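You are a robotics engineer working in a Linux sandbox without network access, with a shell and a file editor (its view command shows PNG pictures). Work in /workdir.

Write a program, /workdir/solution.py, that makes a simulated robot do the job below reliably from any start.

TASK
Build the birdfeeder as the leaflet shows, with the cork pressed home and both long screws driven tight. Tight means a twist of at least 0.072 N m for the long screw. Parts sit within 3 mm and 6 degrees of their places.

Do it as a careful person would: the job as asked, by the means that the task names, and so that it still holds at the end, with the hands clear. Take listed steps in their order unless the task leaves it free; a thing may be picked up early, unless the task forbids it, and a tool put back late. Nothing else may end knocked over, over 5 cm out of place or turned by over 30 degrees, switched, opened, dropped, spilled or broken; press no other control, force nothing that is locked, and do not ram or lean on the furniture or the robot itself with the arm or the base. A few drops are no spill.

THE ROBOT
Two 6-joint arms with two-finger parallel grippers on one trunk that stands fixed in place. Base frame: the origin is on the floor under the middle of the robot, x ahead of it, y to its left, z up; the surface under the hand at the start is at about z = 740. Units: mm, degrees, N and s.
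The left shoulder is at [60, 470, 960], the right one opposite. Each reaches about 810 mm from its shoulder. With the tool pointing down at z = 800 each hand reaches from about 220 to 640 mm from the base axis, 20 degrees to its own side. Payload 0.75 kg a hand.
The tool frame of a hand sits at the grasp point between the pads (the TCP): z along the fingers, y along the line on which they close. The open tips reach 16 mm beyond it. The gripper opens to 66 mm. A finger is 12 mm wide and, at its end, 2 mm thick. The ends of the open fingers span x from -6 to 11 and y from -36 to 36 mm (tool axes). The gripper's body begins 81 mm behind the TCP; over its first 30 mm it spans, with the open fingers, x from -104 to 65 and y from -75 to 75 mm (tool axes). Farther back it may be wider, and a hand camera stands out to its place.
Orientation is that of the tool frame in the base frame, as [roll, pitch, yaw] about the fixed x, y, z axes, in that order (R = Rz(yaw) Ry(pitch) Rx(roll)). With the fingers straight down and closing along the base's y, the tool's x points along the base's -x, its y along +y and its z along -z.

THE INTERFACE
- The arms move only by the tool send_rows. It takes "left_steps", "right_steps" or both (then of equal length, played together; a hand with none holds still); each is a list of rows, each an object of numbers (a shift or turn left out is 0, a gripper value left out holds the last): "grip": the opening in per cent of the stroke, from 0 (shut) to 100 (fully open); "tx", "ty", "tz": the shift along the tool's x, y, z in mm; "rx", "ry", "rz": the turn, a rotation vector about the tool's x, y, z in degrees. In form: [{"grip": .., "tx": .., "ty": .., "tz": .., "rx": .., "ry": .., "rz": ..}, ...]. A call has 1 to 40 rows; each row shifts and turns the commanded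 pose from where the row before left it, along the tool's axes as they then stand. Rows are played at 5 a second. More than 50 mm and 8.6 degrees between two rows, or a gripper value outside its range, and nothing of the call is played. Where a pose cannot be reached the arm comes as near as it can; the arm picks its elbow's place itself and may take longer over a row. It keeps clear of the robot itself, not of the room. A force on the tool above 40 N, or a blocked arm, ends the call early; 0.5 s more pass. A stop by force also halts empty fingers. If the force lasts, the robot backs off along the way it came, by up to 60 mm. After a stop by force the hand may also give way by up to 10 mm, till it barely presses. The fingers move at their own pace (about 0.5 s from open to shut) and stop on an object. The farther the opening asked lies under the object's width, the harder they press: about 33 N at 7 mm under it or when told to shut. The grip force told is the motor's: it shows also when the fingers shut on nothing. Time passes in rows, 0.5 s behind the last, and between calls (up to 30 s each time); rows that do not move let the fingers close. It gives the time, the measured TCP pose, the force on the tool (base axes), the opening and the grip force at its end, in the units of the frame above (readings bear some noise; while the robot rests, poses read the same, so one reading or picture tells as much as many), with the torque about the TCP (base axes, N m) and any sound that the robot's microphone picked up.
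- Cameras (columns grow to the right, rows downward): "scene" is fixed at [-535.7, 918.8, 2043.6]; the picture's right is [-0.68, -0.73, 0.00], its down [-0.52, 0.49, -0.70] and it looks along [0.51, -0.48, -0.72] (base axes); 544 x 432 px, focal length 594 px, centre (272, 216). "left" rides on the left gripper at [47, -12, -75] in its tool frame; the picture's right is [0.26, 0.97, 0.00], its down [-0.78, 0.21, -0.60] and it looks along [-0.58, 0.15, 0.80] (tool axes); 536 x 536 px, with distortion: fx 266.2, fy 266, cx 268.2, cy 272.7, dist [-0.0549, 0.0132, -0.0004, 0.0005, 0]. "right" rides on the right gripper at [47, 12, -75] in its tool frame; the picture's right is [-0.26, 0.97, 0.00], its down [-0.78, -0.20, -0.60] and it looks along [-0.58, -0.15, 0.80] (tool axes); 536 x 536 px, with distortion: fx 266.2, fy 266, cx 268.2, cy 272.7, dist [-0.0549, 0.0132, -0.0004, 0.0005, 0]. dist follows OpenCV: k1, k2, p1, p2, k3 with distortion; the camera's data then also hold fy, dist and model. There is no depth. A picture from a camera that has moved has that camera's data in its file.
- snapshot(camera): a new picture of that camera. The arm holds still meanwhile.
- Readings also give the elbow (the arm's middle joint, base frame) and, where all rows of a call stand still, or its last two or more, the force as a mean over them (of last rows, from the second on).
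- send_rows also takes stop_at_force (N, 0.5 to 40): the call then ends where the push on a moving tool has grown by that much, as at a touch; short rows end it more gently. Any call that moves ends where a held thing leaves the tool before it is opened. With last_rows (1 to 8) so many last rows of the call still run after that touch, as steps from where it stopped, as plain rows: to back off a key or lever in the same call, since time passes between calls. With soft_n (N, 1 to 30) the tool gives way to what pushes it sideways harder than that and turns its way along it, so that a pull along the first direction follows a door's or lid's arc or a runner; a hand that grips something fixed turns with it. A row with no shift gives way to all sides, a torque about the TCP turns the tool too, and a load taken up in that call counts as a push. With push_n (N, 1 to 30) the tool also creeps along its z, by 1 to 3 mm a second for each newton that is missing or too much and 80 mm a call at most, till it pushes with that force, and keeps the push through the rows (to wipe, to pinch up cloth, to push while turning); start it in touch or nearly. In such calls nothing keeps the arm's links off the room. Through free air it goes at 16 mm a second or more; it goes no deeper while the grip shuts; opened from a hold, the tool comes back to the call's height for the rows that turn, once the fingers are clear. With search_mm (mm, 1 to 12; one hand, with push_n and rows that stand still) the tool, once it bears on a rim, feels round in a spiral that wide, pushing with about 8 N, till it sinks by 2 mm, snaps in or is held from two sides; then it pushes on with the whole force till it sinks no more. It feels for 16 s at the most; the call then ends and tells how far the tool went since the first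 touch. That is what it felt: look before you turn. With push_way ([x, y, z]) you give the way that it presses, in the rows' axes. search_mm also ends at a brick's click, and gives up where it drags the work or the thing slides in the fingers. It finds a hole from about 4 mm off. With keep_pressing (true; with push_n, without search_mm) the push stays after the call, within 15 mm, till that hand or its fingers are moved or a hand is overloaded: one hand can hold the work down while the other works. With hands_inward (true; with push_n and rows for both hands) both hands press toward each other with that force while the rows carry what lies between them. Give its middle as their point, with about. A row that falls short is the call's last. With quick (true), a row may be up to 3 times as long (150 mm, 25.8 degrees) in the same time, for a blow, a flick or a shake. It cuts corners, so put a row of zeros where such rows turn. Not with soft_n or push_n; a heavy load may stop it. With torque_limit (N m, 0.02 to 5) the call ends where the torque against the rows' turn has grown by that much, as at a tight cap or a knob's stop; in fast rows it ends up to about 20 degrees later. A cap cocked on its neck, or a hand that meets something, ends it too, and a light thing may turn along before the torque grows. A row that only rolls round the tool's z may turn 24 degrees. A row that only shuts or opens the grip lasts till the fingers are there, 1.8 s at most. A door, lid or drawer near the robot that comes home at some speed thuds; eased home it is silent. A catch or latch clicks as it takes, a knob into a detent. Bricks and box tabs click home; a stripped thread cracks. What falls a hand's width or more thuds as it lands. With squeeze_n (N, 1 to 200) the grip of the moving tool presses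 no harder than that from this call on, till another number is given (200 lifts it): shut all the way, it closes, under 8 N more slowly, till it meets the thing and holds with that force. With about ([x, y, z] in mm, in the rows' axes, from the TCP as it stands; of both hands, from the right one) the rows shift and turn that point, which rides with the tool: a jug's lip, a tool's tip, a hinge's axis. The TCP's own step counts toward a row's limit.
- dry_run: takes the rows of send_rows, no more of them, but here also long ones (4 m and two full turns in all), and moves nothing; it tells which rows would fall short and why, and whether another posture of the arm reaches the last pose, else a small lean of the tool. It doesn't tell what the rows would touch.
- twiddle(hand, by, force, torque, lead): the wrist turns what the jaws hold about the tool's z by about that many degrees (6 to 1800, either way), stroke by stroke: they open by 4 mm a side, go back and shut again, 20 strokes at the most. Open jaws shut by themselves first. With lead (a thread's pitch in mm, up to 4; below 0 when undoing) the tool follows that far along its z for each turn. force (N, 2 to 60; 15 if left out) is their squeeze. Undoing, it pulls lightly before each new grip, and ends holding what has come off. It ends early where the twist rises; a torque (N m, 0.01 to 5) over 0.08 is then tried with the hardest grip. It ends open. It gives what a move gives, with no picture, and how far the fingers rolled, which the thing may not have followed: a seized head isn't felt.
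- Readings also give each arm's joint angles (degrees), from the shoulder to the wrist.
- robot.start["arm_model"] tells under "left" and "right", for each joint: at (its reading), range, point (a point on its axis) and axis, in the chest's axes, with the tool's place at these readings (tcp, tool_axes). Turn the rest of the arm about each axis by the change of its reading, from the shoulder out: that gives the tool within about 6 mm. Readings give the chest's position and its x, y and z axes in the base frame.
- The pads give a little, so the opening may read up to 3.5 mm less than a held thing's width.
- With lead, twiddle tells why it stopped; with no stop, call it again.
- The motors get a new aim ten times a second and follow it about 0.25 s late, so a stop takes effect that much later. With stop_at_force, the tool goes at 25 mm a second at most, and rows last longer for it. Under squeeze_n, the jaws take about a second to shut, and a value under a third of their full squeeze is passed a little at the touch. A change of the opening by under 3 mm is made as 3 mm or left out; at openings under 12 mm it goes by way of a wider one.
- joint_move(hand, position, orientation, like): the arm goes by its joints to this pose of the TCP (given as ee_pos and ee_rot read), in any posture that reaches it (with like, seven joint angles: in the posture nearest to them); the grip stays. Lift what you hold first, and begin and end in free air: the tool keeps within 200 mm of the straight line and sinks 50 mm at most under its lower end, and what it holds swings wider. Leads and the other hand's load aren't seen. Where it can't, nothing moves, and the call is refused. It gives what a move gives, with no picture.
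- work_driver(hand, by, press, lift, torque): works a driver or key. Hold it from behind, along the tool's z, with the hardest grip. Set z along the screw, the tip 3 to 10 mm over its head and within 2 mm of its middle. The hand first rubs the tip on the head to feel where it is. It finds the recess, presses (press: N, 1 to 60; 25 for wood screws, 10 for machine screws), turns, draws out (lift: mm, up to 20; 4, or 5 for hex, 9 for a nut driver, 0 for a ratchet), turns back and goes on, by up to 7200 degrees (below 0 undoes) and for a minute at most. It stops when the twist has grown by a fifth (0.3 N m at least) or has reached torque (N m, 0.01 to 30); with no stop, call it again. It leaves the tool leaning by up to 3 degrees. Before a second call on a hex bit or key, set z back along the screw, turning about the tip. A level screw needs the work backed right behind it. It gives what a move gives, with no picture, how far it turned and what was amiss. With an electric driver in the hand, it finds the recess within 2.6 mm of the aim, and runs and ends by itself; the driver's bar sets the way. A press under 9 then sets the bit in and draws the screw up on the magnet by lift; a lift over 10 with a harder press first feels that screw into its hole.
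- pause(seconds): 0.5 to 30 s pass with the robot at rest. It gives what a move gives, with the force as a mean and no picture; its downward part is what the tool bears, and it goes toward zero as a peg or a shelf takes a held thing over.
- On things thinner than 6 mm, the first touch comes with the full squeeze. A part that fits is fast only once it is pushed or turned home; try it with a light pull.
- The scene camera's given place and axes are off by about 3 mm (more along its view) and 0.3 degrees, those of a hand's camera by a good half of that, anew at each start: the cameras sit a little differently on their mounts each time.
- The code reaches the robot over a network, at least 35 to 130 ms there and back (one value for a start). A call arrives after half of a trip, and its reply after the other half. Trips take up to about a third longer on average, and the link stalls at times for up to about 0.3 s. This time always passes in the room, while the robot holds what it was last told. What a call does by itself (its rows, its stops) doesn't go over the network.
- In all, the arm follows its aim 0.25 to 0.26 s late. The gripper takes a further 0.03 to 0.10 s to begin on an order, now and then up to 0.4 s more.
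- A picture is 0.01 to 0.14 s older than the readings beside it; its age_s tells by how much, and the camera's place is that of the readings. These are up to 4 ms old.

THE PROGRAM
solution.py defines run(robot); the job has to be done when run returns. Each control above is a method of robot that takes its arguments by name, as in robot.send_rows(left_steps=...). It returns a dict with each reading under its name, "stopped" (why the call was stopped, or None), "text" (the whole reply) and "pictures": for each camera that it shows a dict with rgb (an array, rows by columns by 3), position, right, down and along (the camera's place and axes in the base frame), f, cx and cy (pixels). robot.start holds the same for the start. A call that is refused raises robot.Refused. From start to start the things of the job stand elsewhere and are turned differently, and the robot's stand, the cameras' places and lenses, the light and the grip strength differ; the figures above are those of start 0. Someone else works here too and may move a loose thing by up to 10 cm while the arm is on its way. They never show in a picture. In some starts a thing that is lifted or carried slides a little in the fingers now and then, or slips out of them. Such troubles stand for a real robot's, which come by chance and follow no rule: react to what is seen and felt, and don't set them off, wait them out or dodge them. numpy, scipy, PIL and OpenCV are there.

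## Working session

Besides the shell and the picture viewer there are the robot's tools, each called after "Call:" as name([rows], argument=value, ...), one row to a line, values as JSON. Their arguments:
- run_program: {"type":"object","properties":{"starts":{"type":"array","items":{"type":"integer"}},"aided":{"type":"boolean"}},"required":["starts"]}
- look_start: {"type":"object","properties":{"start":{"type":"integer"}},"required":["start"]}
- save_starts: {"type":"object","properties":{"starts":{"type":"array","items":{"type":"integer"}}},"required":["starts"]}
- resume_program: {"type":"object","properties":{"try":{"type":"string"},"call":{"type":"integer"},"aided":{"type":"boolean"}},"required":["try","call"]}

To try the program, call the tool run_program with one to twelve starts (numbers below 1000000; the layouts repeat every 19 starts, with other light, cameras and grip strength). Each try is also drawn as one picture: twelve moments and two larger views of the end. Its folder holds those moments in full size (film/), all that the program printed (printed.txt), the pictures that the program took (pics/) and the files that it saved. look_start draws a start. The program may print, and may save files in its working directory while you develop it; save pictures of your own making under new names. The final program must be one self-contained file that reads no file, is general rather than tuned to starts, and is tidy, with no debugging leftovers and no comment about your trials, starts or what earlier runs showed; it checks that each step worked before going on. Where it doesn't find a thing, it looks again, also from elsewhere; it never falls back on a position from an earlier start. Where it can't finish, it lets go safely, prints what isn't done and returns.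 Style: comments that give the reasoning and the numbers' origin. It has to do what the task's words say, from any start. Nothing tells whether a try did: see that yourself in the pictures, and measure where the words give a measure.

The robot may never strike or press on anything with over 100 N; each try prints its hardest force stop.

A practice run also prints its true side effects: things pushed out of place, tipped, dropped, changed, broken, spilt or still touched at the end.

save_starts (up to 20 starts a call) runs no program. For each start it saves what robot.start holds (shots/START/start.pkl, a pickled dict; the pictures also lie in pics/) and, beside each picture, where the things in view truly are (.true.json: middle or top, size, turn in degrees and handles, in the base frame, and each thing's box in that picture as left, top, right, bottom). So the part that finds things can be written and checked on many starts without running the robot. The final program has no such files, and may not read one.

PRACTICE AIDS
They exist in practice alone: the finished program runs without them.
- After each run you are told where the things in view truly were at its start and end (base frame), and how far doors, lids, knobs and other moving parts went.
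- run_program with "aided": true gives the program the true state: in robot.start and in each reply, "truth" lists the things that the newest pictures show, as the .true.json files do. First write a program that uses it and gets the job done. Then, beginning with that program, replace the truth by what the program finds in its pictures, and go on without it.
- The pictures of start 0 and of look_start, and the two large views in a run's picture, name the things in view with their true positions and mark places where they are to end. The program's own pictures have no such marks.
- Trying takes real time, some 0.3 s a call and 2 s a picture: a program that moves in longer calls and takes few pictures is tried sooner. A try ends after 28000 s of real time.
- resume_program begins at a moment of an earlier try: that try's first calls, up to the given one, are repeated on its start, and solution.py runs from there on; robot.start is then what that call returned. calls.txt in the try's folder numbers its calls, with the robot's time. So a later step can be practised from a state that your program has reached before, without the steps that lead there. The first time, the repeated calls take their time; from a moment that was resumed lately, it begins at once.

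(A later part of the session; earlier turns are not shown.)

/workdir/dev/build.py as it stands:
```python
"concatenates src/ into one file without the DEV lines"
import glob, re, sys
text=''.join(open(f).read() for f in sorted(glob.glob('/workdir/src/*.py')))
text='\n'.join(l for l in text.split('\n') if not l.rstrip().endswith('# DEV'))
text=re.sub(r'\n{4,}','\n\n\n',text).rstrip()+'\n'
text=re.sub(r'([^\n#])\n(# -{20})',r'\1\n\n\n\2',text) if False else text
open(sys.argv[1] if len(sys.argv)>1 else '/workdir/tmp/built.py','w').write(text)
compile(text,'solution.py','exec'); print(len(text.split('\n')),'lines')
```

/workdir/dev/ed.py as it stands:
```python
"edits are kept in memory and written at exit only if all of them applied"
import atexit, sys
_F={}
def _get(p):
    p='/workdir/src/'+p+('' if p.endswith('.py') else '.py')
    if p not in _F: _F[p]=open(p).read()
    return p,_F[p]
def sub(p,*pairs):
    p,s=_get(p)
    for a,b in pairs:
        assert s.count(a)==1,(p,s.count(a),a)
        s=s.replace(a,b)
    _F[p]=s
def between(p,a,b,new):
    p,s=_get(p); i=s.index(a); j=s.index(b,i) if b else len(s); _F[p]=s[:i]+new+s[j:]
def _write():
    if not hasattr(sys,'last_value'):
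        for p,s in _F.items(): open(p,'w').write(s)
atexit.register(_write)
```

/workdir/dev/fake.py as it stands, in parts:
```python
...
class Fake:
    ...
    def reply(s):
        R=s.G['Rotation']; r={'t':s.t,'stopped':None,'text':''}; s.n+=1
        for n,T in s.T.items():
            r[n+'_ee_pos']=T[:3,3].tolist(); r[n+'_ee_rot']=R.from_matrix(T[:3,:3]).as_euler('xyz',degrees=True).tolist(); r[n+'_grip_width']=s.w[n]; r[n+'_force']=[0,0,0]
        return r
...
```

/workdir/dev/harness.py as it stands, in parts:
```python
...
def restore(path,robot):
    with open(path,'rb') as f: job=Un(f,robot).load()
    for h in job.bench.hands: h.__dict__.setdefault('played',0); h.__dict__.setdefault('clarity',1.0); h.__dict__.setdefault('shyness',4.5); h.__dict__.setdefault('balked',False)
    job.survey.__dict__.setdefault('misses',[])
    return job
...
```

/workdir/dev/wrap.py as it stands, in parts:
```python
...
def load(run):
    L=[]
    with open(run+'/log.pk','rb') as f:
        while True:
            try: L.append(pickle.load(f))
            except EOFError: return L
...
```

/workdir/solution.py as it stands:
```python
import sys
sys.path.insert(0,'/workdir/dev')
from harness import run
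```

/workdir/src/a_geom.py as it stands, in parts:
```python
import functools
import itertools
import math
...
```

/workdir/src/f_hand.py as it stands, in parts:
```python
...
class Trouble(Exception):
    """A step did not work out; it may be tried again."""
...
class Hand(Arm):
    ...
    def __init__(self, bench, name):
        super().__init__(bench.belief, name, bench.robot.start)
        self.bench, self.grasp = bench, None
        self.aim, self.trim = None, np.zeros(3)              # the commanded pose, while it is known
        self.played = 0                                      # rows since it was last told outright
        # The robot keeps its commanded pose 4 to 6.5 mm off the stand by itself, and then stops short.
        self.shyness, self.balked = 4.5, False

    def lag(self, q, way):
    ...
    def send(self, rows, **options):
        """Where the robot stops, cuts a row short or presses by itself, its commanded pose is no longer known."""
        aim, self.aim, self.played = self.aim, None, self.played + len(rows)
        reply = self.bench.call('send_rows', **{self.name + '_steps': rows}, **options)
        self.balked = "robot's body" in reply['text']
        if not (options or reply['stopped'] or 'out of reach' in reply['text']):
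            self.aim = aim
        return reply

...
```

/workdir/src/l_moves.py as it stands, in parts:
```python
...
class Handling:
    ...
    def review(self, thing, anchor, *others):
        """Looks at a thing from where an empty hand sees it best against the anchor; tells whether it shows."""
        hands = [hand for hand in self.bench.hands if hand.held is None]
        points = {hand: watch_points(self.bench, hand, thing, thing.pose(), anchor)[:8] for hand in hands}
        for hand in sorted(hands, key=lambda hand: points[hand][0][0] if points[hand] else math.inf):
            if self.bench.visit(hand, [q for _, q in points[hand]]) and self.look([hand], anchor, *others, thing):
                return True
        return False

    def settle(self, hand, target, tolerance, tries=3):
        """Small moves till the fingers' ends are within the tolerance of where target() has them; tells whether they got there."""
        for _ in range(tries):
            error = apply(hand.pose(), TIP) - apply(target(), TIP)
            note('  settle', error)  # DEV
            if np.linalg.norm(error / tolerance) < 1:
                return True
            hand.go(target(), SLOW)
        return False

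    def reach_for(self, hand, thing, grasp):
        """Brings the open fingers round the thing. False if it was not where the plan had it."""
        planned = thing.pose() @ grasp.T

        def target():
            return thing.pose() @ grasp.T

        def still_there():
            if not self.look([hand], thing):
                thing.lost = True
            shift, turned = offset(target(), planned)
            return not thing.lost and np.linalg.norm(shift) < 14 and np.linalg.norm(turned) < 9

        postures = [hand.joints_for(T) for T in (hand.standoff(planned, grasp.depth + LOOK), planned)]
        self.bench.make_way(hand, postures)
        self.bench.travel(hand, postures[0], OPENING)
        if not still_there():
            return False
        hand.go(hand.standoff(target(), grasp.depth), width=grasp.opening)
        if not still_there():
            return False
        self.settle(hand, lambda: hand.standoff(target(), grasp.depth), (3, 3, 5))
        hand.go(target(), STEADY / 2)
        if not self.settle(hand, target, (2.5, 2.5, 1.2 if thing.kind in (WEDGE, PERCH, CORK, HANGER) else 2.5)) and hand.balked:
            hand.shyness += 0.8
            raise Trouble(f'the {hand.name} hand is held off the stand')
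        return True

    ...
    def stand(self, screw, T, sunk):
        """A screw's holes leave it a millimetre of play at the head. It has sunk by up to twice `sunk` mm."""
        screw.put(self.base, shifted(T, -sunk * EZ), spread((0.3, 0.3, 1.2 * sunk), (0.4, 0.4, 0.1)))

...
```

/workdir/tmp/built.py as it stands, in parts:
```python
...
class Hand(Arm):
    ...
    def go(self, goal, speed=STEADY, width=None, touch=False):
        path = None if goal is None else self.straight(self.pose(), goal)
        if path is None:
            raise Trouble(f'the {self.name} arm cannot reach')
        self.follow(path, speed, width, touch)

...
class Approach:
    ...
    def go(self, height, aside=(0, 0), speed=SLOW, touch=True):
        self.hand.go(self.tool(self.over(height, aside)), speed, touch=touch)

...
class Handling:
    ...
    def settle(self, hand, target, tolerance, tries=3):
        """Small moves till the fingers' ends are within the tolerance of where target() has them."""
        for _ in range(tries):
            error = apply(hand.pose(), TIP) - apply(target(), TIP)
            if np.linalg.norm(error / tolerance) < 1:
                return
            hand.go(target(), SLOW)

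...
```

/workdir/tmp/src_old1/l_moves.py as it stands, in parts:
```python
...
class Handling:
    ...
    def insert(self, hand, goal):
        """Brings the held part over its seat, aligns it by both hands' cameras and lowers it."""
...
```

```bash
cd /workdir && cut -c1-180 runs/036_start85/notes.txt | head -70; sed -n 1,30p runs/036_start85/calls.txt | cut -c1-250
```

```text
166  392 ===== the perch
166  392 plan perch left cost 16.23 grasp [ -0.5 41.6 175. ] odd goal [335. 480. 746.] 135.00 0.00
169  408   see l perch  448 [-2.54 -0.47 -0.26 -0.01 -0.02 -0.06]
169  408   slide perch 330 306 [6. 0.]
171  409   see l perch  345 [-0.08 0.15 -0.11 -0.01 -0.01 0.03]
171  409   slide perch 237 220 [6. 0.]
171  409   settle [16.8 1.8 30.9]
173  416   settle [-1.94 -0.31 -1.07]
174  417   settle [ 4.05 -0.71 10.45]
176  421   settle [2.93 0.49 6.97]
177  423   settle [ 2.82 -0.02 5.3 ]
181  430 grip perch 0.00 [-2.65 2.12 -6.26 -0.24 -0.33 -0.19]
182  431 TROUBLE the perch the grasp missed the perch
183  434 ===== the perch
187  441 still perch 0.53
187  441 plan perch left cost 19.53 grasp [ -2.4 -48.6 -172.9] odd goal [432.5 -2.8 755.9] 89.30 0
189  447   see l perch  432 [-0.12 -1.04 -0.2 -0.01 -0.03 0.01]
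189  447   slide perch 330 302 [6. 0.]
191  449   see l perch  335 [-0.24 0.15 -0.02 -0.  -0.01 0.04]
191  449   slide perch 227 201 [6. 0.]
191  449   settle [14.25 -1.01 19.91]
193  455   settle [-1.95 0.71 -1.41]
194  457   settle [0.58 0.55 0.15]
197  462 grip perch 10.40 [ 1.08 -0.47 2.15 -0.08 0.12 0.12]
199  465   see l perch  252 [-0.28 0.41 0.06 0.1  0.13 -0.27]
199  465   slide perch 149 131 [6. 0.]
203  483 watch right 7 [1.02 1.08 1.12]
206  489   see lr base  2486 [ 0.19 -0.16 -0.05 -0.  -0.02 0.05]
206  489   see lr perch MOVED 307 > 389 [-0.15 0.24 0.62 -0.02 0.23 -0.38]
206  489   slide perch 262 245 [6. 0.]
206  489   off [ -0.2 -20.2 29.  -0.2 -0.  -0.6] sd [0.14 0.24 0.57 2.23 0.42 0.2 ]
209  493   see lr base  2190 [-0.14 -0.28 -0.05 -0.  -0.02 0.02]
209  493   see lr perch  421 [ 0.06 -0.08 0.29 -0.02 0.1 -0. ]
209  493   slide perch 291 254 [6. 0.]
209  493   off [ 0.34 -7.25 10.32 0.26 1.46 0.9 ] sd [0.1 0.18 0.4 2.23 0.29 0.14]
209  493   settle [ 0.71 3.9 -4.03]
210  496   settle [ 0.58 0.78 -0.2 ]
213  500   see lr base  2188 [ 0.68 -0.69 0.1  0.01 -0.01 -0.02]
213  500   see lr perch  349 [ 0.03 -0.02 0.01 0.  0.02 0.02]
213  500   slide perch 240 224 [6. 0.]
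213  500   off [ 0.04 -1.24 1.24 0.02 -0.33 -0.36] sd [0.09 0.15 0.35 2.22 0.23 0.12]
213  500   splay 0.00
219  507   see lr base  3272 [-0.05 -0.45 -0.28 -0.03 0.  -0.09]
219  507   see lr perch  410 [ 0.1 -0.37 -0.22 0.  -0.08 -0.2 ]
219  507   slide perch 389 363 [10. 0.]
219  507 seated? perch [0.12 0.72 0.35] [ 0.04 -0.27 -0.22 0.03 -0.06 -0.19]
219  507 ===== the gable
1 1.8 s joint_move
2 5.7 s send_rows
3 6.5 s joint_move
4 9.1 s send_rows
5 9.1 s snapshot
6 14.4 s send_rows
7 14.5 s snapshot
8 21.8 s send_rows
9 21.9 s snapshot
10 26.8 s send_rows
11 26.8 s snapshot
12 32.0 s send_rows
13 32.1 s snapshot
14 35.2 s send_rows
15 35.2 s snapshot
16 38.0 s send_rows
17 38.1 s snapshot
18 43.1 s send_rows
19 43.2 s snapshot
20 47.2 s send_rows
21 47.3 s snapshot
22 48.1 s joint_move
23 53.7 s send_rows
24 59.7 s send_rows
25 59.7 s snapshot
26 64.2 s send_rows
27 64.2 s snapshot
28 70.5 s send_rows
29 70.6 s snapshot
30 79.3 s send_rows
```

```bash
cd /workdir && python - <<'E'
import sys; sys.path.insert(0,'dev')
import wrap as W
L=W.load('runs/036_start85')
for k,l in enumerate(L[:18]):
    print(166+k,l[0],len(l[1].get('left_steps',[])) if isinstance(l[1],dict) else '', l[2].get('left_ee_pos'), l[2].get('left_force'), l[2]['text'][:330].replace('\n',' ') if l[0]!='snapshot' else '')
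E
```

```text
166 start 0 [246.6, -16.8, 831.3] [-2.5, 5.8, -2.8] taken
167 joint_move 0 [246.9, -18.0, 832.8] [-0.3, -1.2, -1.1] t: 403.3 left_ee_pos: [246.9, -18.0, 832.8] left_ee_rot: [175.8, 0.5, 85.7] left_force: [-0.3, -1.2, -1.1] left_wrist_torque: [-0.12, 0.06, 0.02] left_grip_width: 66.0 left_gripper_force: 0.0 left_joint angles: [70.4, 40.2, 0.0, 73.0, -4.0, 64.7, -22.3] left_elbow: [140.0, 244.9, 1151.1] right_ee_pos: [398.0, -109.8, 905.1] righ
168 send_rows 19 [230.1, 274.7, 819.0] [2.5, -2.2, -2.4] t: 407.6 left_ee_pos: [230.1, 274.7, 819.0] left_ee_rot: [-157.3, -1.5, 83.7] left_force: [2.5, -2.2, -2.4] left_wrist_torque: [0.03, -0.02, 0.0] left_grip_width: 66.0 left_gripper_force: 0.0 left_joint angles: [40.3, 14.5, 0.0, 126.3, 13.1, 59.8, -64.5] left_elbow: [161.1, 384.1, 1234.9] right_ee_pos: [398.0, -109.8, 905.2] rig
169 snapshot 0 None None 
170 send_rows 12 [220.2, 273.8, 801.4] [1.8, 0.0, 4.7] t: 409.3 left_ee_pos: [220.2, 273.8, 801.4] left_ee_rot: [-157.3, -1.5, 83.2] left_force: [1.8, 0.0, 4.7] left_wrist_torque: [0.15, 0.0, 0.02] left_grip_width: 17.3 left_gripper_force: 0.1 left_joint angles: [41.7, 16.6, 0.0, 128.1, 14.0, 55.8, -64.9] left_elbow: [166.8, 375.0, 1231.0] left hand out of reach, approached as far a
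171 snapshot 0 None None 
172 joint_move 0 [219.2, 273.9, 801.1] [-1.6, 2.2, 0.7] t: 410.4 left_ee_pos: [219.2, 273.9, 801.1] left_ee_rot: [-157.2, -1.5, 83.3] left_force: [-1.6, 2.2, 0.7] left_wrist_torque: [-0.09, 0.0, 0.0] left_grip_width: 17.3 left_gripper_force: 0.0 left_joint angles: [41.7, 16.6, 0.0, 128.2, 14.1, 55.8, -64.9] left_elbow: [166.8, 375.0, 1231.0] right_ee_pos: [398.0, -109.8, 905.3] right
173 send_rows 23 [200.7, 272.0, 769.2] [1.0, -1.4, -1.4] t: 415.5 left_ee_pos: [200.7, 272.0, 769.2] left_ee_rot: [-156.5, -1.0, 82.8] left_force: [1.0, -1.4, -1.4] left_wrist_torque: [0.1, 0.1, -0.03] left_grip_width: 17.3 left_gripper_force: 0.1 left_joint angles: [43.9, 21.3, 0.0, 130.9, 17.4, 48.9, -67.1] left_elbow: [179.1, 355.9, 1218.0] right_ee_pos: [398.2, -109.7, 905.4] righ
174 send_rows 10 [198.5, 271.9, 764.7] [2.7, 0.3, 4.2] t: 417.1 left_ee_pos: [198.5, 271.9, 764.7] left_ee_rot: [-156.5, -1.1, 82.7] left_force: [2.7, 0.3, 4.2] left_wrist_torque: [0.1, 0.08, -0.03] left_grip_width: 17.3 left_gripper_force: 0.0 left_joint angles: [44.3, 22.1, 0.0, 131.1, 17.6, 48.0, -67.1] left_elbow: [180.0, 353.0, 1216.0] left hand out of reach, approached as far 
175 joint_move 0 [198.9, 271.8, 764.4] [0.3, 1.2, 0.2] t: 417.9 left_ee_pos: [198.9, 271.8, 764.4] left_ee_rot: [-156.6, -1.1, 82.7] left_force: [0.3, 1.2, 0.2] left_wrist_torque: [-0.09, -0.05, -0.06] left_grip_width: 17.3 left_gripper_force: 0.0 left_joint angles: [44.3, 22.1, 0.0, 131.1, 17.6, 47.8, -67.1] left_elbow: [180.0, 353.0, 1216.0] right_ee_pos: [398.2, -109.6, 905.4] ri
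176 send_rows 12 [197.3, 273.1, 761.3] [-3.6, 4.4, -0.5] t: 420.8 left_ee_pos: [197.3, 273.1, 761.3] left_ee_rot: [-156.6, -1.1, 82.8] left_force: [-3.6, 4.4, -0.5] left_wrist_torque: [-0.16, -0.15, -0.04] left_grip_width: 17.3 left_gripper_force: 0.0 left_joint angles: [44.3, 22.6, 0.0, 131.5, 18.0, 47.1, -67.4] left_elbow: [181.8, 351.0, 1213.9] right_ee_pos: [398.2, -109.6, 905.5] 
177 send_rows 10 [197.2, 272.5, 759.6] [-3.0, 3.4, 0.0] t: 423.3 left_ee_pos: [197.2, 272.5, 759.6] left_ee_rot: [-156.5, -1.3, 82.8] left_force: [-3.0, 3.4, 0.0] left_wrist_torque: [0.01, -0.19, 0.0] left_grip_width: 17.3 left_gripper_force: 0.0 left_joint angles: [44.4, 23.0, 0.0, 131.3, 17.9, 47.0, -67.2] left_elbow: [183.0, 350.0, 1213.0] right_ee_pos: [398.2, -109.6, 905.5] righ
178 send_rows 9 [196.5, 272.2, 757.6] [-2.8, 2.4, -0.2] t: 425.7 left_ee_pos: [196.5, 272.2, 757.6] left_ee_rot: [-156.3, -1.3, 82.9] left_force: [-2.8, 2.4, -0.2] left_wrist_torque: [0.06, -0.02, 0.0] left_grip_width: 17.3 left_gripper_force: 0.1 left_joint angles: [44.5, 23.4, 0.0, 131.2, 18.2, 46.8, -67.4] left_elbow: [184.0, 348.0, 1212.0] right_ee_pos: [398.1, -109.6, 905.6] rig
179 send_rows 1 [197.2, 272.0, 757.5] [-2.0, 1.9, -1.4] t: 427.0 left_ee_pos: [197.2, 272.0, 757.5] left_ee_rot: [-156.5, -1.2, 82.9] left_force: [-2.0, 1.9, -1.4] left_mean force: [-1.45, 0.86, -1.7] left_wrist_torque: [-0.03, -0.17, 0.03] left_grip_width: 13.3 left_gripper_force: 0.0 left_joint angles: [44.5, 23.4, 0.0, 131.2, 18.2, 46.6, -67.4] left_elbow: [184.0, 348.0, 1212.0] r
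180 send_rows 10 [196.3, 271.4, 756.2] [1.9, -3.7, -2.8] t: 429.5 left_ee_pos: [196.3, 271.4, 756.2] left_ee_rot: [-156.4, -1.1, 82.8] left_force: [1.9, -3.7, -2.8] left_wrist_torque: [0.1, 0.01, 0.07] left_grip_width: 13.3 left_gripper_force: 0.8 left_joint angles: [44.6, 23.7, 0.0, 131.2, 18.4, 46.3, -67.7] left_elbow: [185.2, 346.9, 1211.2] right_ee_pos: [398.1, -109.6, 905.6] righ
181 send_rows 1 [198.8, 269.8, 759.0] [-0.2, 0.4, 4.4] t: 430.5 left_ee_pos: [198.8, 269.8, 759.0] left_ee_rot: [-156.9, -0.6, 83.1] left_force: [-0.2, 0.4, 4.4] left_mean force: [0.66, -1.35, 2.49] left_wrist_torque: [0.07, 0.14, 0.16] left_grip_width: 0.0 left_gripper_force: 23.7 left_joint angles: [44.4, 23.0, 0.0, 131.2, 18.6, 46.3, -67.8] left_elbow: [182.9, 349.9, 1213.0] righ
182 send_rows 1 [199.2, 270.7, 758.6] [-0.3, 1.0, 2.9] t: 431.4 left_ee_pos: [199.2, 270.7, 758.6] left_ee_rot: [-157.1, -0.8, 83.1] left_force: [-0.3, 1.0, 2.9] left_mean force: [0.23, 0.2, 3.28] left_wrist_torque: [0.02, 0.17, -0.04] left_grip_width: 17.1 left_gripper_force: 0.0 left_joint angles: [44.4, 23.0, 0.0, 131.2, 18.3, 46.2, -67.5] left_elbow: [182.9, 349.9, 1213.0] right
183 send_rows 11 [223.4, 267.7, 797.7] [5.9, -4.5, -4.4] t: 434.2 left_ee_pos: [223.4, 267.7, 797.7] left_ee_rot: [-157.4, -1.4, 83.7] left_force: [5.9, -4.5, -4.4] left_wrist_torque: [-0.01, 0.15, 0.06] left_grip_width: 17.1 left_gripper_force: 0.0 left_joint angles: [42.0, 17.9, 0.0, 126.9, 14.4, 55.5, -64.4] left_elbow: [171.0, 370.0, 1226.9] right_ee_pos: [398.1, -109.6, 905.7] ri
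```

```bash
cd /workdir && python - <<'E'
import sys,numpy as np; sys.path.insert(0,'dev')
import wrap as W
L=W.load('runs/036_start85')
for k,l in enumerate(L[:18]):
    if l[0]=='send_rows':
        r=l[1]['left_steps']; s=np.array([[x.get(a,0) for a in('tx','ty','tz')] for x in r])
        t=l[2]['text']; print(166+k,s.sum(0).round(1),np.cumsum(s[:,2]).round(1),t[t.index('left_elbow')+36:][:260].replace('\n',' '))
    elif l[0]=='joint_move': print(166+k,np.round(l[1]['position'],1))
E
```

```text
167 [248.6 -21.9 846.1]
168 [287.3 -41.4  47.4] [-4.1 -2.9 -1.   1.4  4.2  7.5 11.2 15.3 19.8 24.7 29.7 34.6 39.2 42.9
 45.5 46.4 46.4 46.4 47.4] ight_ee_pos: [398.0, -109.8, 905.2] right_ee_rot: [180.0, 30.9, -30.4] right_force: [1.5, 1.3, -0.6] right_wrist_torque: [-0.03, 0.08, -0.01] right_grip_width: 65.8 right_gripper_force: 0.1 right_joint angles: [35.9, 39.4, 0.0, 65.5, 28.0, 88.7, -117.9] right_
170 [-5.8 -4.3 55.7] [ 6.9 12.  19.4 28.1 37.3 46.  53.3 58.4 60.3 60.3 60.3 55.7] eft hand out of reach, approached as far as the arm can: row 4 (row 4: the arm would meet the robot's body; short by 3.0 mm and 0.0 degrees) right_ee_pos: [398.0, -109.8, 905.3] right_ee_rot: [180.0, 30.9, -30.4] right_force: [1.2, 1.7, -0.4] right_wrist_torqu
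172 [222.  270.7 804.4]
173 [-4.5 -3.8 35.3] [ 1.8  5.6  6.8  8.4 10.2 12.3 14.6 17.1 19.6 22.3 24.9 27.5 29.9 32.3
 34.4 36.2 37.7 38.9 39.6 39.8 39.8 39.8 35.3] ight_ee_pos: [398.2, -109.7, 905.4] right_ee_rot: [-179.9, 30.9, -30.4] right_force: [1.1, -0.2, -0.6] right_wrist_torque: [0.0, 0.03, 0.0] right_grip_width: 65.8 right_gripper_force: 0.1 right_joint angles: [35.9, 39.4, 0.0, 65.5, 28.0, 88.7, -117.9] right_el
174 [-0.6 -1.  17.4] [ 6.1  8.9 12.  15.5 18.7 21.  21.9 21.9 21.9 17.4] eft hand out of reach, approached as far as the arm can: row 5 (row 5: the arm would meet the robot's body; short by 3.0 mm and 0.0 degrees) right_ee_pos: [398.2, -109.6, 905.4] right_ee_rot: [-179.9, 30.9, -30.4] right_force: [0.8, 2.5, 0.1] right_wrist_torqu
175 [200.1 268.9 767.1]
176 [ 0.1  0.  11.3] [ 2.8  5.8  7.4  9.2 11.1 12.8 14.3 15.4 15.7 15.7 15.7 11.3] ight_ee_pos: [398.2, -109.6, 905.5] right_ee_rot: [-179.9, 30.9, -30.4] right_force: [0.8, 1.0, -0.2] right_wrist_torque: [0.04, 0.02, -0.02] right_grip_width: 65.8 right_gripper_force: 0.1 right_joint angles: [35.9, 39.4, 0.0, 65.5, 28.0, 88.7, -117.9] right_
177 [-0.3 -0.4  1. ] [-3.5 -0.6  0.9  2.5  4.   5.1  5.5  5.5  5.5  1. ] ight_ee_pos: [398.2, -109.6, 905.5] right_ee_rot: [-179.9, 30.9, -30.3] right_force: [0.1, 1.0, -0.4] right_wrist_torque: [0.0, 0.03, 0.04] right_grip_width: 65.8 right_gripper_force: 0.0 right_joint angles: [35.9, 39.4, 0.0, 65.5, 28.0, 88.7, -117.9] right_el
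178 [-0.1 -0.4  1. ] [-1.9  0.9  2.4  3.9  5.   5.4  5.4  5.4  1. ] ight_ee_pos: [398.1, -109.6, 905.6] right_ee_rot: [-179.9, 30.9, -30.3] right_force: [0.9, 0.2, -0.5] right_wrist_torque: [0.03, 0.01, -0.01] right_grip_width: 65.8 right_gripper_force: 0.1 right_joint angles: [35.9, 39.4, 0.0, 65.5, 28.0, 88.7, -117.9] right_
179 [0 0 0] [0] ight_ee_pos: [398.1, -109.6, 905.6] right_ee_rot: [-179.9, 30.9, -30.3] right_force: [1.1, 0.5, -0.4] right_mean force: [0.82, 0.44, -0.26] right_wrist_torque: [0.01, 0.0, 0.05] right_grip_width: 65.8 right_gripper_force: 0.0 right_joint angles: [35.9, 39.4, 0
180 [-0.1 -0.5  4.3] [-0.4  2.6  4.2  5.8  7.3  8.3  8.7  8.7  8.7  4.3] ight_ee_pos: [398.1, -109.6, 905.6] right_ee_rot: [-179.9, 30.9, -30.3] right_force: [0.9, 0.0, -0.8] right_wrist_torque: [-0.03, 0.05, 0.02] right_grip_width: 65.8 right_gripper_force: 0.1 right_joint angles: [35.9, 39.3, 0.0, 65.5, 28.0, 88.7, -117.9] right_
181 [0 0 0] [0] ight_ee_pos: [398.1, -109.6, 905.7] right_ee_rot: [-179.9, 30.9, -30.3] right_force: [0.9, 1.1, -0.4] right_mean force: [0.62, 0.47, -0.63] right_wrist_torque: [-0.01, 0.01, 0.0] right_grip_width: 65.8 right_gripper_force: 0.1 right_joint angles: [35.9, 39.3, 
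182 [0 0 0] [0] ight_ee_pos: [398.1, -109.6, 905.7] right_ee_rot: [-179.9, 30.9, -30.3] right_force: [0.1, 0.2, 0.0] right_mean force: [0.91, 0.49, -0.09] right_wrist_torque: [0.02, 0.03, -0.01] right_grip_width: 65.8 right_gripper_force: 0.0 right_joint angles: [35.9, 39.3, 
183 [  0.4   8.1 -51.3] [-17.2 -21.8 -28.3 -35.8 -43.2 -49.7 -54.2 -56.  -56.  -56.  -51.3] ight_ee_pos: [398.1, -109.6, 905.7] right_ee_rot: [-179.9, 30.9, -30.3] right_force: [0.3, 0.4, 0.2] right_wrist_torque: [-0.01, 0.01, 0.0] right_grip_width: 65.8 right_gripper_force: 0.1 right_joint angles: [35.9, 39.3, 0.0, 65.5, 28.0, 88.7, -117.9] right_el
```

```bash
cd /workdir && python - <<'E'
import glob,re,numpy as np
out=[]
for f in sorted(glob.glob('runs/0[23][0-9]_*/notes.txt')):
    if int(f[5:8])<27: continue
    L=open(f).read().split('\n')
    for k,l in enumerate(L):
        if ' grip ' in l and 'settle' in L[k-1]:
            e=np.array(re.search(r'\[(.*)\]',L[k-1])[1].split(),float); out.append((np.linalg.norm(e),f[5:16],l[:40]))
out.sort(reverse=True); print(len(out)); [print('%.1f'%o[0],*o[1:]) for o in out[:16]]
E
```

```text
556
16.1 027_start41 289  736 grip pane 0.00 [ 4.87 -1.28 -5.
11.3 035_start66 127  337 grip perch 0.00 [-0.15 -0.38 -9
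9.6 032_start66 130  334 grip perch 0.00 [-2.53 1.34 -6.
8.2 031_start85 317  685 grip perch 0.00 [ 0.34 -0.06 -6
6.7 028_start69  93  292 grip wedge 0.00 [ 3.02 -7.  -13
6.3 031_start85 181  434 grip perch 0.00 [-2.03 0.87 -6.
6.1 034_start85 181  430 grip perch 0.00 [-2.71 1.36 -6.
6.0 036_start85 181  430 grip perch 0.00 [-2.65 2.12 -6.
5.7 028_start74 397  882 grip gable 17.50 [ 2.68 -0.22 -
5.1 028_start57 128  318 grip perch 10.60 [ 2.09 -2.3 -0
4.8 031_start85 200  472 grip perch 0.00 [ 0.51 0.51 -5.
4.7 028_start57 208  477 grip gable 17.50 [ 1.77 1.21 -1
3.8 028_start59 368  903 grip cork 32.30 [-1.32 0.28 0.1
3.5 028_start74 293  671 grip gable 17.50 [ 0.36 -0.79 -
3.3 028_start57 566 1218 grip pane 0.00 [-1.65 1.43 -2.0
3.0 028_start57 254  592 grip pane 2.00 [-1.33 0.48 0.53
```

```bash
cd /workdir && cat > tmp/e.py <<'E'
exec(open('dev/ed.py').read())
sub('f_hand',("""        # The robot keeps its commanded pose 4 to 6.5 mm off the stand by itself, and then stops short.
        self.shyness, self.balked = 4.5, False
""","""        self.shyness = 4.5                                   # mm; the robot keeps its aim at least so far off the stand
"""),("""        self.balked = "robot's body" in reply['text']
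""",""))
sub('l_moves',('''has them; tells whether they got there."""''','''has them.
        Tells how far off they were at the last check."""'''),
("""                return True
            hand.go(target(), SLOW)
        return False
""","""                break
            hand.go(target(), SLOW)
        return np.linalg.norm(error)
"""),("""        if not self.settle(hand, target, (2.5, 2.5, 1.2 if thing.kind in (WEDGE, PERCH, CORK, HANGER) else 2.5)) and hand.balked:
            hand.shyness += 0.8
            raise Trouble(f'the {hand.name} hand is held off the stand')
""","""        if self.settle(hand, target, (2.5, 2.5, 1.2 if thing.kind in (WEDGE, PERCH, CORK, HANGER) else 2.5)) > 4.5:
            # The fingers stand on something, or the robot holds them off its stand; either way it has cut the aim short.
            hand.aim, thing.lost = None, True
            hand.shyness += 0.8 * (planned[0, 3] < 215)
            raise Trouble(f'the fingers do not get to the {thing.kind.name}')
"""))
sub('../dev/harness.py',("; h.__dict__.setdefault('balked',False)",""))
E
python tmp/e.py; cat src/j_survey.py src/i_find.py
```

```text
# ----------------------------------------------------------------------------
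# The survey: views from above, which calibrate the arms on the base and cover the table.
# ----------------------------------------------------------------------------
LOW, HIGH = (170, -500), (750, 590)   # the corners of the table's part that is within reach
CELLS = np.array([(x, y, TABLE + 15.0) for x in range(LOW[0] + 10, HIGH[0], 25) for y in range(LOW[1], HIGH[1], 25)])
# Large and plain things first: each hides its own edges from the search for the next.
STOCK = ((LEAFLET, 1), (ROOF, 1), (DRIVER, 1), (DRIVER_BLOCK, 1), (SCREW_BLOCK, 1), (PERCH_RACK, 1), (GABLE, 2), (WEDGE, 1),
         (PANE_RACK, 1), (PERCH, 2), (CORK, 1), (HANGER, 1))


def lying(kind, mm, degrees):
    """The deviations of a thing that rests on the table; a round one has no yaw to be unsure of."""
    return spread((mm, mm, 0.2), (0.1, 0.1, degrees if kind.symmetry > 15 else 0.1))


class Survey:
    def __init__(self, bench):
        self.bench, self.views, self.base = bench, [], None
        self.misses = []   # the places at which a thing has been missed
        self.seen = np.zeros(len(CELLS))
        self.outlooks = {hand: self.draw_outlooks(hand) for hand in bench.hands}

    def draw_outlooks(self, hand):
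        """Viewpoints drawn at random high over the hand's side: joints, how well each cell shows, camera."""
        space, random, found = Space(hand, UNSEEN), np.random.default_rng(1), []
        point = Viewpoint(hand, hand.q, OPENING)
        while len(found) < 400:
            x, y, z, yaw, pitch, roll = random.uniform((200, -20, 1010, -130, -25, -20), (560, 560, 1090, 130, 35, 20))
            point.q = hand.joints_for(pose((x, y * hand.side, z), facing(yaw, pitch, roll)), margin=12)
            if point.q is not None and point.q[4] > 25 and abs(point.q[3]) < 70 and space.room(point.q, OPENING) >= BERTH:
                found.append((point.q, self.quality(point), point.pose()))
        return found

    @staticmethod
    def quality(point):
        """For each cell: 1 where a millimetre of it covers 0.6 pixels or more."""
        T = point.pose()
        sight = CELLS - T[:3, 3]
        density = point.lens.focal[0] ** 2 * -sight[:, 2] / np.linalg.norm(sight, axis=1) ** 3
        return np.minimum(density / 0.6 ** 2, 1) * point.shows(apply(inv(T), CELLS))

    def view_from(self, hand, merit):
        """Takes a picture from the outlook of most merit for the way there. None is used twice."""
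        outlooks = self.outlooks[hand]
        outlooks.sort(key=lambda outlook: merit(*outlook) / (1 + np.abs(outlook[0] - hand.q).max() / 250))
        q = outlooks.pop()[0]
        self.bench.make_way(hand, [q])
        self.bench.travel(hand, q, OPENING)
        self.views.append(self.bench.snap(hand))
        self.seen += self.quality(self.views[-1])
        return self.views[-1]

    def calibrate(self, hand):
        """Four views of the base from unlike postures. Till then the camera may be 6 degrees off, so the
        base is searched for in each picture anew. A sharp camera gives it a support of 0.7."""
        point, postures, supports = Viewpoint(hand, hand.q, OPENING), [], []
        middle = np.linalg.norm(CELLS[:, :2] - (460, 20), axis=1) < 200

        def merit(q, cells, camera):
            if self.base is None:
                return np.minimum(cells, np.maximum(1.2 - self.seen, 0.1))[middle].sum()
            points = apply(inv(camera) @ self.base.T, BASE.shape.wire[::20])
            unlike = min([80] + [np.linalg.norm((q - p) * (1, 1, 1, 1.5, 1.5, 0.5)) for p in postures])
            return point.shows(points).mean() ** 3 / np.linalg.norm(points.mean(0)) * unlike

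        for _ in range(9):
            support = self.sight_base(self.view_from(hand, merit))
            if support:
                postures.append(hand.q)
                supports.append(support)
            if len(postures) == 4:
                hand.clarity = min(np.median(supports) / 0.7, 1.0)
                return
        raise Trouble(f'the {hand.name} camera did not find the base')

    def sight_base(self, view):
        """The support for the base in the view, or 0. Wrong fits stay under 0.4; a blurred right one has 0.45."""
        centre, span = (np.array([460, 20]), 200) if self.base is None else (self.base.T[:2, 3], 110)
        for T, _ in Chart([view], centre - span, centre + span, blur=4).places(BASE, 2):
            guess, doubt = inv(view.pose()) @ T, np.diag(spread(20, 5) ** 2)
            match = view.match(BASE.shape, guess, doubt, search=12)
            if match and match.support > 0.42 and match.length > 500:
                if self.base is None:
                    self.base = self.bench.add(BASE, T, lying(BASE, 30, 10))
                elif np.linalg.norm((T - self.base.T)[:2, 3]) > 45:
                    self.base.put(None, T, lying(BASE, 30, 10))
                turned = abs(wrap(yaw_of(T) - yaw_of(self.base.T))) > 90
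                return match.support * (self.bench.absorb([view], self.base, match.T @ flat(0, 0, 0, 180 * turned)) > 0)
        return 0

    def cover(self, hand, wanted, worth):
        """More views while one brings that many cells nearer to what is wanted of each."""
        def gain(q, cells, camera):
            return np.minimum(cells, np.maximum(wanted - self.seen, 0)).sum()

        while max(gain(*outlook) for outlook in self.outlooks[hand]) > worth:
            view = self.view_from(hand, gain)
            if self.base.parent is None and not self.base.lost:
                self.bench.absorb([view], self.base)

    def examine(self, kind, T, thing=None):
        """The support that the four best views give to a thing near that pose, and the pose that they fit."""
        sights = []
        for view in self.views:
            expected, screens = inv(view.pose()) @ T, self.bench.screens(view, thing)[:-1]
            rows = view.visible(kind.shape, expected, screens, stride=4)
            if len(rows) > 3:
                sights.append((Edges(view.lens, rows, expected, 4 * kind.shape.step).share.sum(), view, expected, screens))
        shown, due, twist = 1e-6, 100.0, np.zeros(6)
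        for _, view, expected, screens in sorted(sights, key=lambda sight: -sight[0])[:4]:
            match = view.match(kind.shape, expected, np.diag(spread((4, 4, 1.5), (0.4, 0.4, 3)) ** 2), screens)
            if match:
                shown, due = shown + match.length, due + match.length / max(match.support, 1e-3)
                twist += match.length * to_twist(inv(expected) @ match.T)
        return shown / due, T @ from_twist(twist / shown * (1, 1, 0, 0, 0, 1))

    def rested(self, kind, T):
        """Views from above hardly tell a perch's height, but its place does: along a slot of the rack it lies in that."""
        for rack in self.bench.of(PERCH_RACK) if kind is PERCH else []:
            x, y = apply(inv(rack.pose()), T[:3, 3])[:2]
            if abs(x) < 70 and abs(abs(y) - SLOT) < 12 and abs(wrap(yaw_of(T) - yaw_of(rack.pose()), 180)) < 8:
                return rack.pose() @ flat(x, math.copysign(SLOT, y), 0) @ kind.rests[1]
        return flat(*T[:2, 3], TABLE, yaw_of(T)) @ kind.rests[0]

    def fits_in(self, kind, T):
        """No two things share a place, but for a driver's shaft and the hole in its block."""
        drivers = self.bench.of(DRIVER) if kind is DRIVER_BLOCK else []
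        if drivers and np.abs(np.abs(apply(inv(T), drivers[0].pose()[:3, 3])[:2]) - (41.5, 0)).max() > 12:
            return False
        return all(gap(kind.shape, T, thing.shape, thing.pose(), 0) > -3.5
                   for thing in self.bench.things if not thing.missing() and thing not in drivers)

    def find(self, kind, count, low=LOW, high=HIGH, lead=1.0):
        """Up to that many poses of things of the kind that are not known yet, each with `lead` times the
        merit of the best rival."""
        known = [(thing.shape, thing.pose()) for thing in self.bench.things if not thing.missing()]
        if kind is LEAFLET:
            places = Chart(self.views, (600, -100), (900, 450), known, reach=220).places(kind, 12, (-125, -55))
        else:
            places = Chart(self.views, low, high, known).places(kind, 12)
        turns = (0, 180) if kind is GABLE else (0,)
        # Any pale board's edge scores up to 0.18 as a perch.
        faint, rated = 0.21 if kind is PERCH else 0.04, []
        for T, score in places:
            # A clear favourite needs no rivals; the leaflet's long edge leaves it free to slide.
            sure = sum(support > 1.5 * kind.least for _, support, _ in rated) >= count
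            if score < faint or sure and score < (0.8 if kind is LEAFLET else 0.9) * places[count - 1][1]:
                break
            support, T = max((self.examine(kind, self.rested(kind, T) @ flat(0, 0, 0, yaw)) for yaw in turns), key=lambda fit: fit[0])
            T = self.rested(kind, T)
            if support > kind.least * (0.75 if score > 0.4 else 1) and self.fits_in(kind, T):
                rated.append((score * support ** 2, support, T))
                note('find', kind.name, score, support, T[:3, 3], yaw_of(T))  # DEV
        found = []
        for merit, _, T in sorted(rated, key=lambda rating: -rating[0]):
            if all(gap(kind.shape, T, kind.shape, other, 0) >= 0 and np.linalg.norm((T - other)[:3, 3]) > 10 for _, other in found):
                found.append((merit, T))
        rival = found[count][0] if len(found) > count else 0
        return [T for merit, T in found[:count] if merit >= lead * rival]

    def fill(self, holder):
        """Racks and blocks tell where their contents stand; the close look before a grasp confirms it."""
        add = self.bench.add
        if holder.kind is PANE_RACK:
            for s in SIGNS:
                add(PANE, pose((0, s * 30, 7.8)), spread((2, 0.5, 0.3), (1, 0.1, 0.3)), holder)
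        elif holder.kind is SCREW_BLOCK:
            for s in SIGNS:
                add(SCREW, pose((s * 25, 0, 6)), spread(0.4, (0.25, 0.25, 0.1)), holder)
        elif holder.kind is DRIVER_BLOCK:
            driver, = self.bench.of(DRIVER)
            x = math.copysign(41.5, apply(inv(holder.T), driver.T[:3, 3])[0])
            driver.put(holder, pose((x, 0, 6)), spread(1, (0.7, 0.7, 3)))
            add(HAND_DRIVER, pose((-x, 0, 0)), spread(1, 1), holder)

    def list_stock(self, lead=1.0):
        """Adds what the views show of the things still missing; returns the names of the rest."""
        bench = self.bench
        for kind, count in STOCK:
            if len(bench.of(kind)) < count and (kind is not DRIVER_BLOCK or bench.of(DRIVER)):
                for T in self.find(kind, count - len(bench.of(kind)), lead=lead):
                    self.fill(bench.add(kind, T, lying(kind, 3, 2)))
        return [kind.name for kind, count in STOCK if len(bench.of(kind)) < count]

    def take_stock(self):
        """Finds everything; while something is missing or in doubt the table is covered more densely."""
        bench = self.bench
        bench.park(bench.right)
        for wanted, lead in ((1.8, 1.8), (3.0, 1.4), (4.2, 1.0)):
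            for hand in bench.hands:
                if wanted < 2:
                    self.calibrate(hand)
                self.cover(hand, wanted * (CELLS[:, 1] > (0 if hand is bench.left else -np.inf)), 25)
                bench.park(hand)
            missing = self.list_stock(lead)
            if not missing:
                bench.unseen, self.views = [], []
                return
        raise Trouble('not found: ' + ', '.join(missing))

    def find_again(self, thing):
        """Looks for a thing that did not show where it was thought to be: there and around first, then everywhere.
        Missed three times at one place on the table, it is taken for a false find."""
        last, bench = thing.pose()[:2, 3], self.bench
        self.misses.append(last)
        false = thing.parent is None and thing is not self.base and sum(np.linalg.norm(last - at) < 15 for at in self.misses) == 3
        self.views, self.seen = [], np.zeros(len(CELLS))
        for reach, wanted in ((170, 1.8), (300, 2.5), (1200, 3.0)):
            near = np.abs(CELLS[:, :2] - last).max(1) < reach
            for hand in sorted(bench.hands, key=lambda hand: -hand.side * last[1]):
                if hand.held is None:
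                    self.cover(hand, wanted * near, 0.08 * min(near.sum(), 300))
            thing.lost = False
            support, T = self.examine(thing.kind, thing.pose(), thing)
            note('still', thing.kind.name, support)  # DEV
            if support > 1.2 * thing.kind.least and not false:
                thing.T = thing.T @ inv(thing.pose()) @ T
                bench.belief.loosen(thing.block, lying(thing.kind, 2, 2))
                return
            thing.lost = True
            for T in self.find(thing.kind, 1 + false, np.maximum(last - reach, LOW), np.minimum(last + reach, HIGH)):
                if not false or np.linalg.norm(T[:2, 3] - last) > 25:
                    thing.put(None, T, lying(thing.kind, 3, 2))
                    thing.lost = False
                    return
        raise Trouble(f'the {thing.kind.name} is lost')


# ----------------------------------------------------------------------------
# Finding things. Edges and colours of several views are laid on level planes over the table: at a
# thing's own height the views agree. Its pattern is then slid and turned over these planes.
# ----------------------------------------------------------------------------
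CELL, STOREY = 3.0, 4.0   # mm between the cells, and between the planes


@functools.lru_cache(None)
def pattern(kind, rest):
    """In a resting pose: points of the level edges seen from above with their tangents, points inside the
    thing, and points around it."""
    shape, T, random = kind.shape, kind.rests[rest], np.random.default_rng(0)
    eye = apply(inv(T), (0, 0, 5000))
    rows = shape.edges(eye)
    rows = rows[~shape.hides(eye, rows[:, :3] + unit(eye) + 0.2 * (rows[:, 6:9] + rows[:, 9:12]))]
    points, tangents = apply(T, rows[:, :3]), rows[:, 3:6] @ T[:3, :3].T
    level = random.permutation(np.flatnonzero(np.abs(tangents[:, 2]) < 0.5))[:110]
    cloud = shape.middle + (shape.half + 12) * random.uniform(-1, 1, (40000, 3))
    placed = apply(T, cloud)
    placed[:, 2] = np.rint(placed[:, 2] / (2 * STOREY)) * 2 * STOREY
    depth = np.where(placed[:, 2] > 0, shape.distance(apply(inv(T), placed)), np.inf)
    return points[level], tangents[level], placed[depth < -1.2][:30], placed[(depth > 7) & (depth < 12)][:30]


class Chart:
    """The evidence of some views for things whose middle lies between the corners low and high. What the
    known solids cover counts as unseen, so that nothing is found twice."""

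    def __init__(self, views, low, high, known=(), reach=125.0, blur=2.0):
        self.views, self.blur, self.rim = views, blur, int(reach / CELL)
        self.low = np.array(low, float)
        self.size = 4 * ((np.array(high) - self.low) // (4 * CELL)).astype(int) + 4
        self.corner, self.extent = self.low - self.rim * CELL, self.size + 2 * self.rim
        self.cameras, self.free, self.memory, rows = [view.pose() for view in views], [], {}, []
        for view, T in zip(views, self.cameras):
            blocked = view.blocked.copy()
            for shape, at in known:
                for prism in shape.prisms:
                    points = apply(inv(T) @ at, prism.corners)
                    if points[:, 2].max() > 10:
                        view.cover(blocked, points)
            self.free.append(1 - blocked)
            pixel, ray, onward, clear = view.edgels
            ray, onward = ray @ T[:3, :3].T, onward @ T[:3, :3].T
            use = (ray[:, 2] < -0.25) & (blocked[pixel] == 0)
            run = ray[use, :2] / -ray[use, 2:]
            step = onward[use, :2] / -onward[use, 2:] - run
            angle, length = 2 * np.arctan2(step[:, 1], step[:, 0]), np.linalg.norm(step, axis=1) * clear[use]
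            rows.append(np.float32(np.c_[np.tile(T[:3, 3], (len(run), 1)), run, length * np.cos(angle), length * np.sin(angle)]))
        self.edgels = np.vstack(rows)

    @staticmethod
    def trust(drop, run):
        """The weight of a sight that runs so far sideways for each millimetre that it drops."""
        return (drop > 20) * np.minimum(330 / np.maximum(drop, 20), 1.2) ** 2 / (1 + (run ** 2).sum(1)) ** 1.5

    def lay_out(self, images, z):
        """The weighted sum of an image for each view over a plane. Every fourth cell is projected."""
        if ('sights', z) not in self.memory:
            coarse = -(-self.extent // 4)
            grid = self.corner + CELL * (4 * np.stack(np.indices(coarse), -1).reshape(-1, 2) + 1.5)
            self.memory['sights', z] = sights = []
            for view, T in zip(self.views, self.cameras):
                drop, points = T[2, 3] - TABLE - z, apply(inv(T), np.c_[grid, np.full(len(grid), TABLE + z)])
                weight = self.trust(drop, (grid - T[:2, 3]) / max(drop, 20)) * (points[:, 2] > 10)
                sights.append([part.astype(np.float32).reshape(*coarse, -1) for part in (view.lens.project(points), weight)])
        total = 0
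        for image, free, sight in zip(images, self.free, self.memory['sights', z]):
            pixels, weight = (cv2.resize(part, None, fx=4, fy=4) for part in sight)
            total = total + weight * cv2.remap(np.float32(image * free), pixels, None, cv2.INTER_LINEAR)
        return total[:self.extent[0], :self.extent[1]]

    def plane(self, name, z):
        """'seen': the sum of the views' weights. 'edges': two planes, for the cosine and the sine of twice
        an edge's heading, in which clutter cancels. Any other name: the share of that colour."""
        if (name, z) in self.memory:
            return self.memory[name, z]
        if name == 'seen':
            plane = self.lay_out([1] * len(self.views), z) + 0.12
        elif name == 'edges':
            eye, run, drop = self.edgels[:, :2], self.edgels[:, 3:5], self.edgels[:, 2] - TABLE - z
            cell = np.rint((eye + run * drop[:, None] - self.corner) / CELL).astype(int)
            inside = ((cell >= 0) & (cell < self.extent)).all(1)
            weight = (self.trust(drop, run) * drop)[inside] * 2.5 * self.blur / CELL ** 2
            sums = [np.bincount(cell[inside] @ (self.extent[1], 1), weight * part, self.extent.prod())
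                    for part in self.edgels[inside, 5:].T]
            plane = np.array([cv2.GaussianBlur(part.reshape(self.extent), (0, 0), self.blur / CELL) for part in sums])
            plane /= self.plane('seen', 2 * STOREY * round(z / (2 * STOREY)))
            plane = (plane / np.sqrt(0.3 + (plane ** 2).sum(0))).astype(np.float32)
        else:
            plane = self.lay_out([view.colours[name] for view in self.views], z) / 255 / self.plane('seen', z)
        self.memory[name, z] = plane
        return plane

    def scores(self, kind, rest, yaw):
        def add(total, plane, point, share):
            i, j = np.clip(np.rint(point[:2] / CELL).astype(int), -self.rim, self.rim) + self.rim
            cv2.scaleAdd(plane[i:i + self.size[0], j:j + self.size[1]], share, total, total)

        points, tangents, inside, around = (p @ turn(EZ, yaw).T for p in pattern(kind, rest))
        edge, colour = np.zeros((2, *self.size), np.float32)
        for point, tangent in zip(points, tangents):
            angle = 2 * math.atan2(tangent[1], tangent[0])
            for plane, share in zip(self.plane('edges', STOREY * round(point[2] / STOREY)), (math.cos(angle), math.sin(angle))):
                add(edge, plane, point, share / len(points))
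        for cloud, share in ((inside, 1), (around, -0.5)):
            for point in cloud:
                add(colour, self.plane(kind.colour, point[2]), point, share / len(cloud))
        return np.maximum(edge, 0) * np.maximum(colour, 0)

    def places(self, kind, count, yaws=(0, 180)):
        """The likeliest poses, best first, with their scores. The yaw goes in steps of 5 mm at the thing's ends."""
        yaws = np.arange(yaws[0], min(yaws[0] + kind.symmetry, yaws[1]), min(15, 300 / kind.shape.half[:2].max()))
        tries = list(itertools.product(range(len(kind.rests)), yaws))
        best, which = np.zeros(self.size, np.float32), np.zeros(self.size, int)
        for k, (rest, yaw) in enumerate(tries):
            score = self.scores(kind, rest, yaw)
            which[score > best] = k
            best = np.maximum(best, score)
        peaks = np.argwhere((best == cv2.dilate(best, np.ones((9, 9)))) & (best > 0.005))
        found = []
        for peak in peaks[np.argsort(-best[tuple(peaks.T)])][:count]:
            rest, yaw = tries[which[tuple(peak)]]
            found.append((flat(*self.low + CELL * peak, TABLE, yaw) @ kind.rests[rest], best[tuple(peak)]))
        return found
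```

```bash
cd /workdir && cat > tmp/e.py <<'E'
exec(open('dev/ed.py').read())
sub('a_geom',("import functools\n",'''"""Builds the birdfeeder in the leaflet's order: base, wedge, perches, gables, panes, roof, cork, hanger, screws.

The seats leave half a millimetre of play, while the arms' readings are off by millimetres and degrees. So
every part has a model of its edges, which is fitted to the hand cameras' pictures, and one filter learns
from these fits both where the things are and how the arms err. Each part is measured against its seat
while it is held, led in by touch, and looked at again after it has been let go. A step that fails is
repeated from however things then stand.
"""
import functools
'''))
E
python tmp/e.py; echo '{"troubles":8}' > tmp/cfg.json; python dev/build.py /workdir/solution.py; grep -n "note(\|checkpoint\|record(\|DEV" solution.py; python -m pyflakes solution.py 2>&1 | head
```

```text
2720 lines
545:    DEVIATIONS = np.r_[0.7, 0.7, 0.7, 2.5, 2.5, 2.5, [0.12] * 6, spread(4, 0.2), spread(1.5, 0.2), WANDER]
551:        belief.enter(self, self.DEVIATIONS)
python3.13: No module named pyflakes
```

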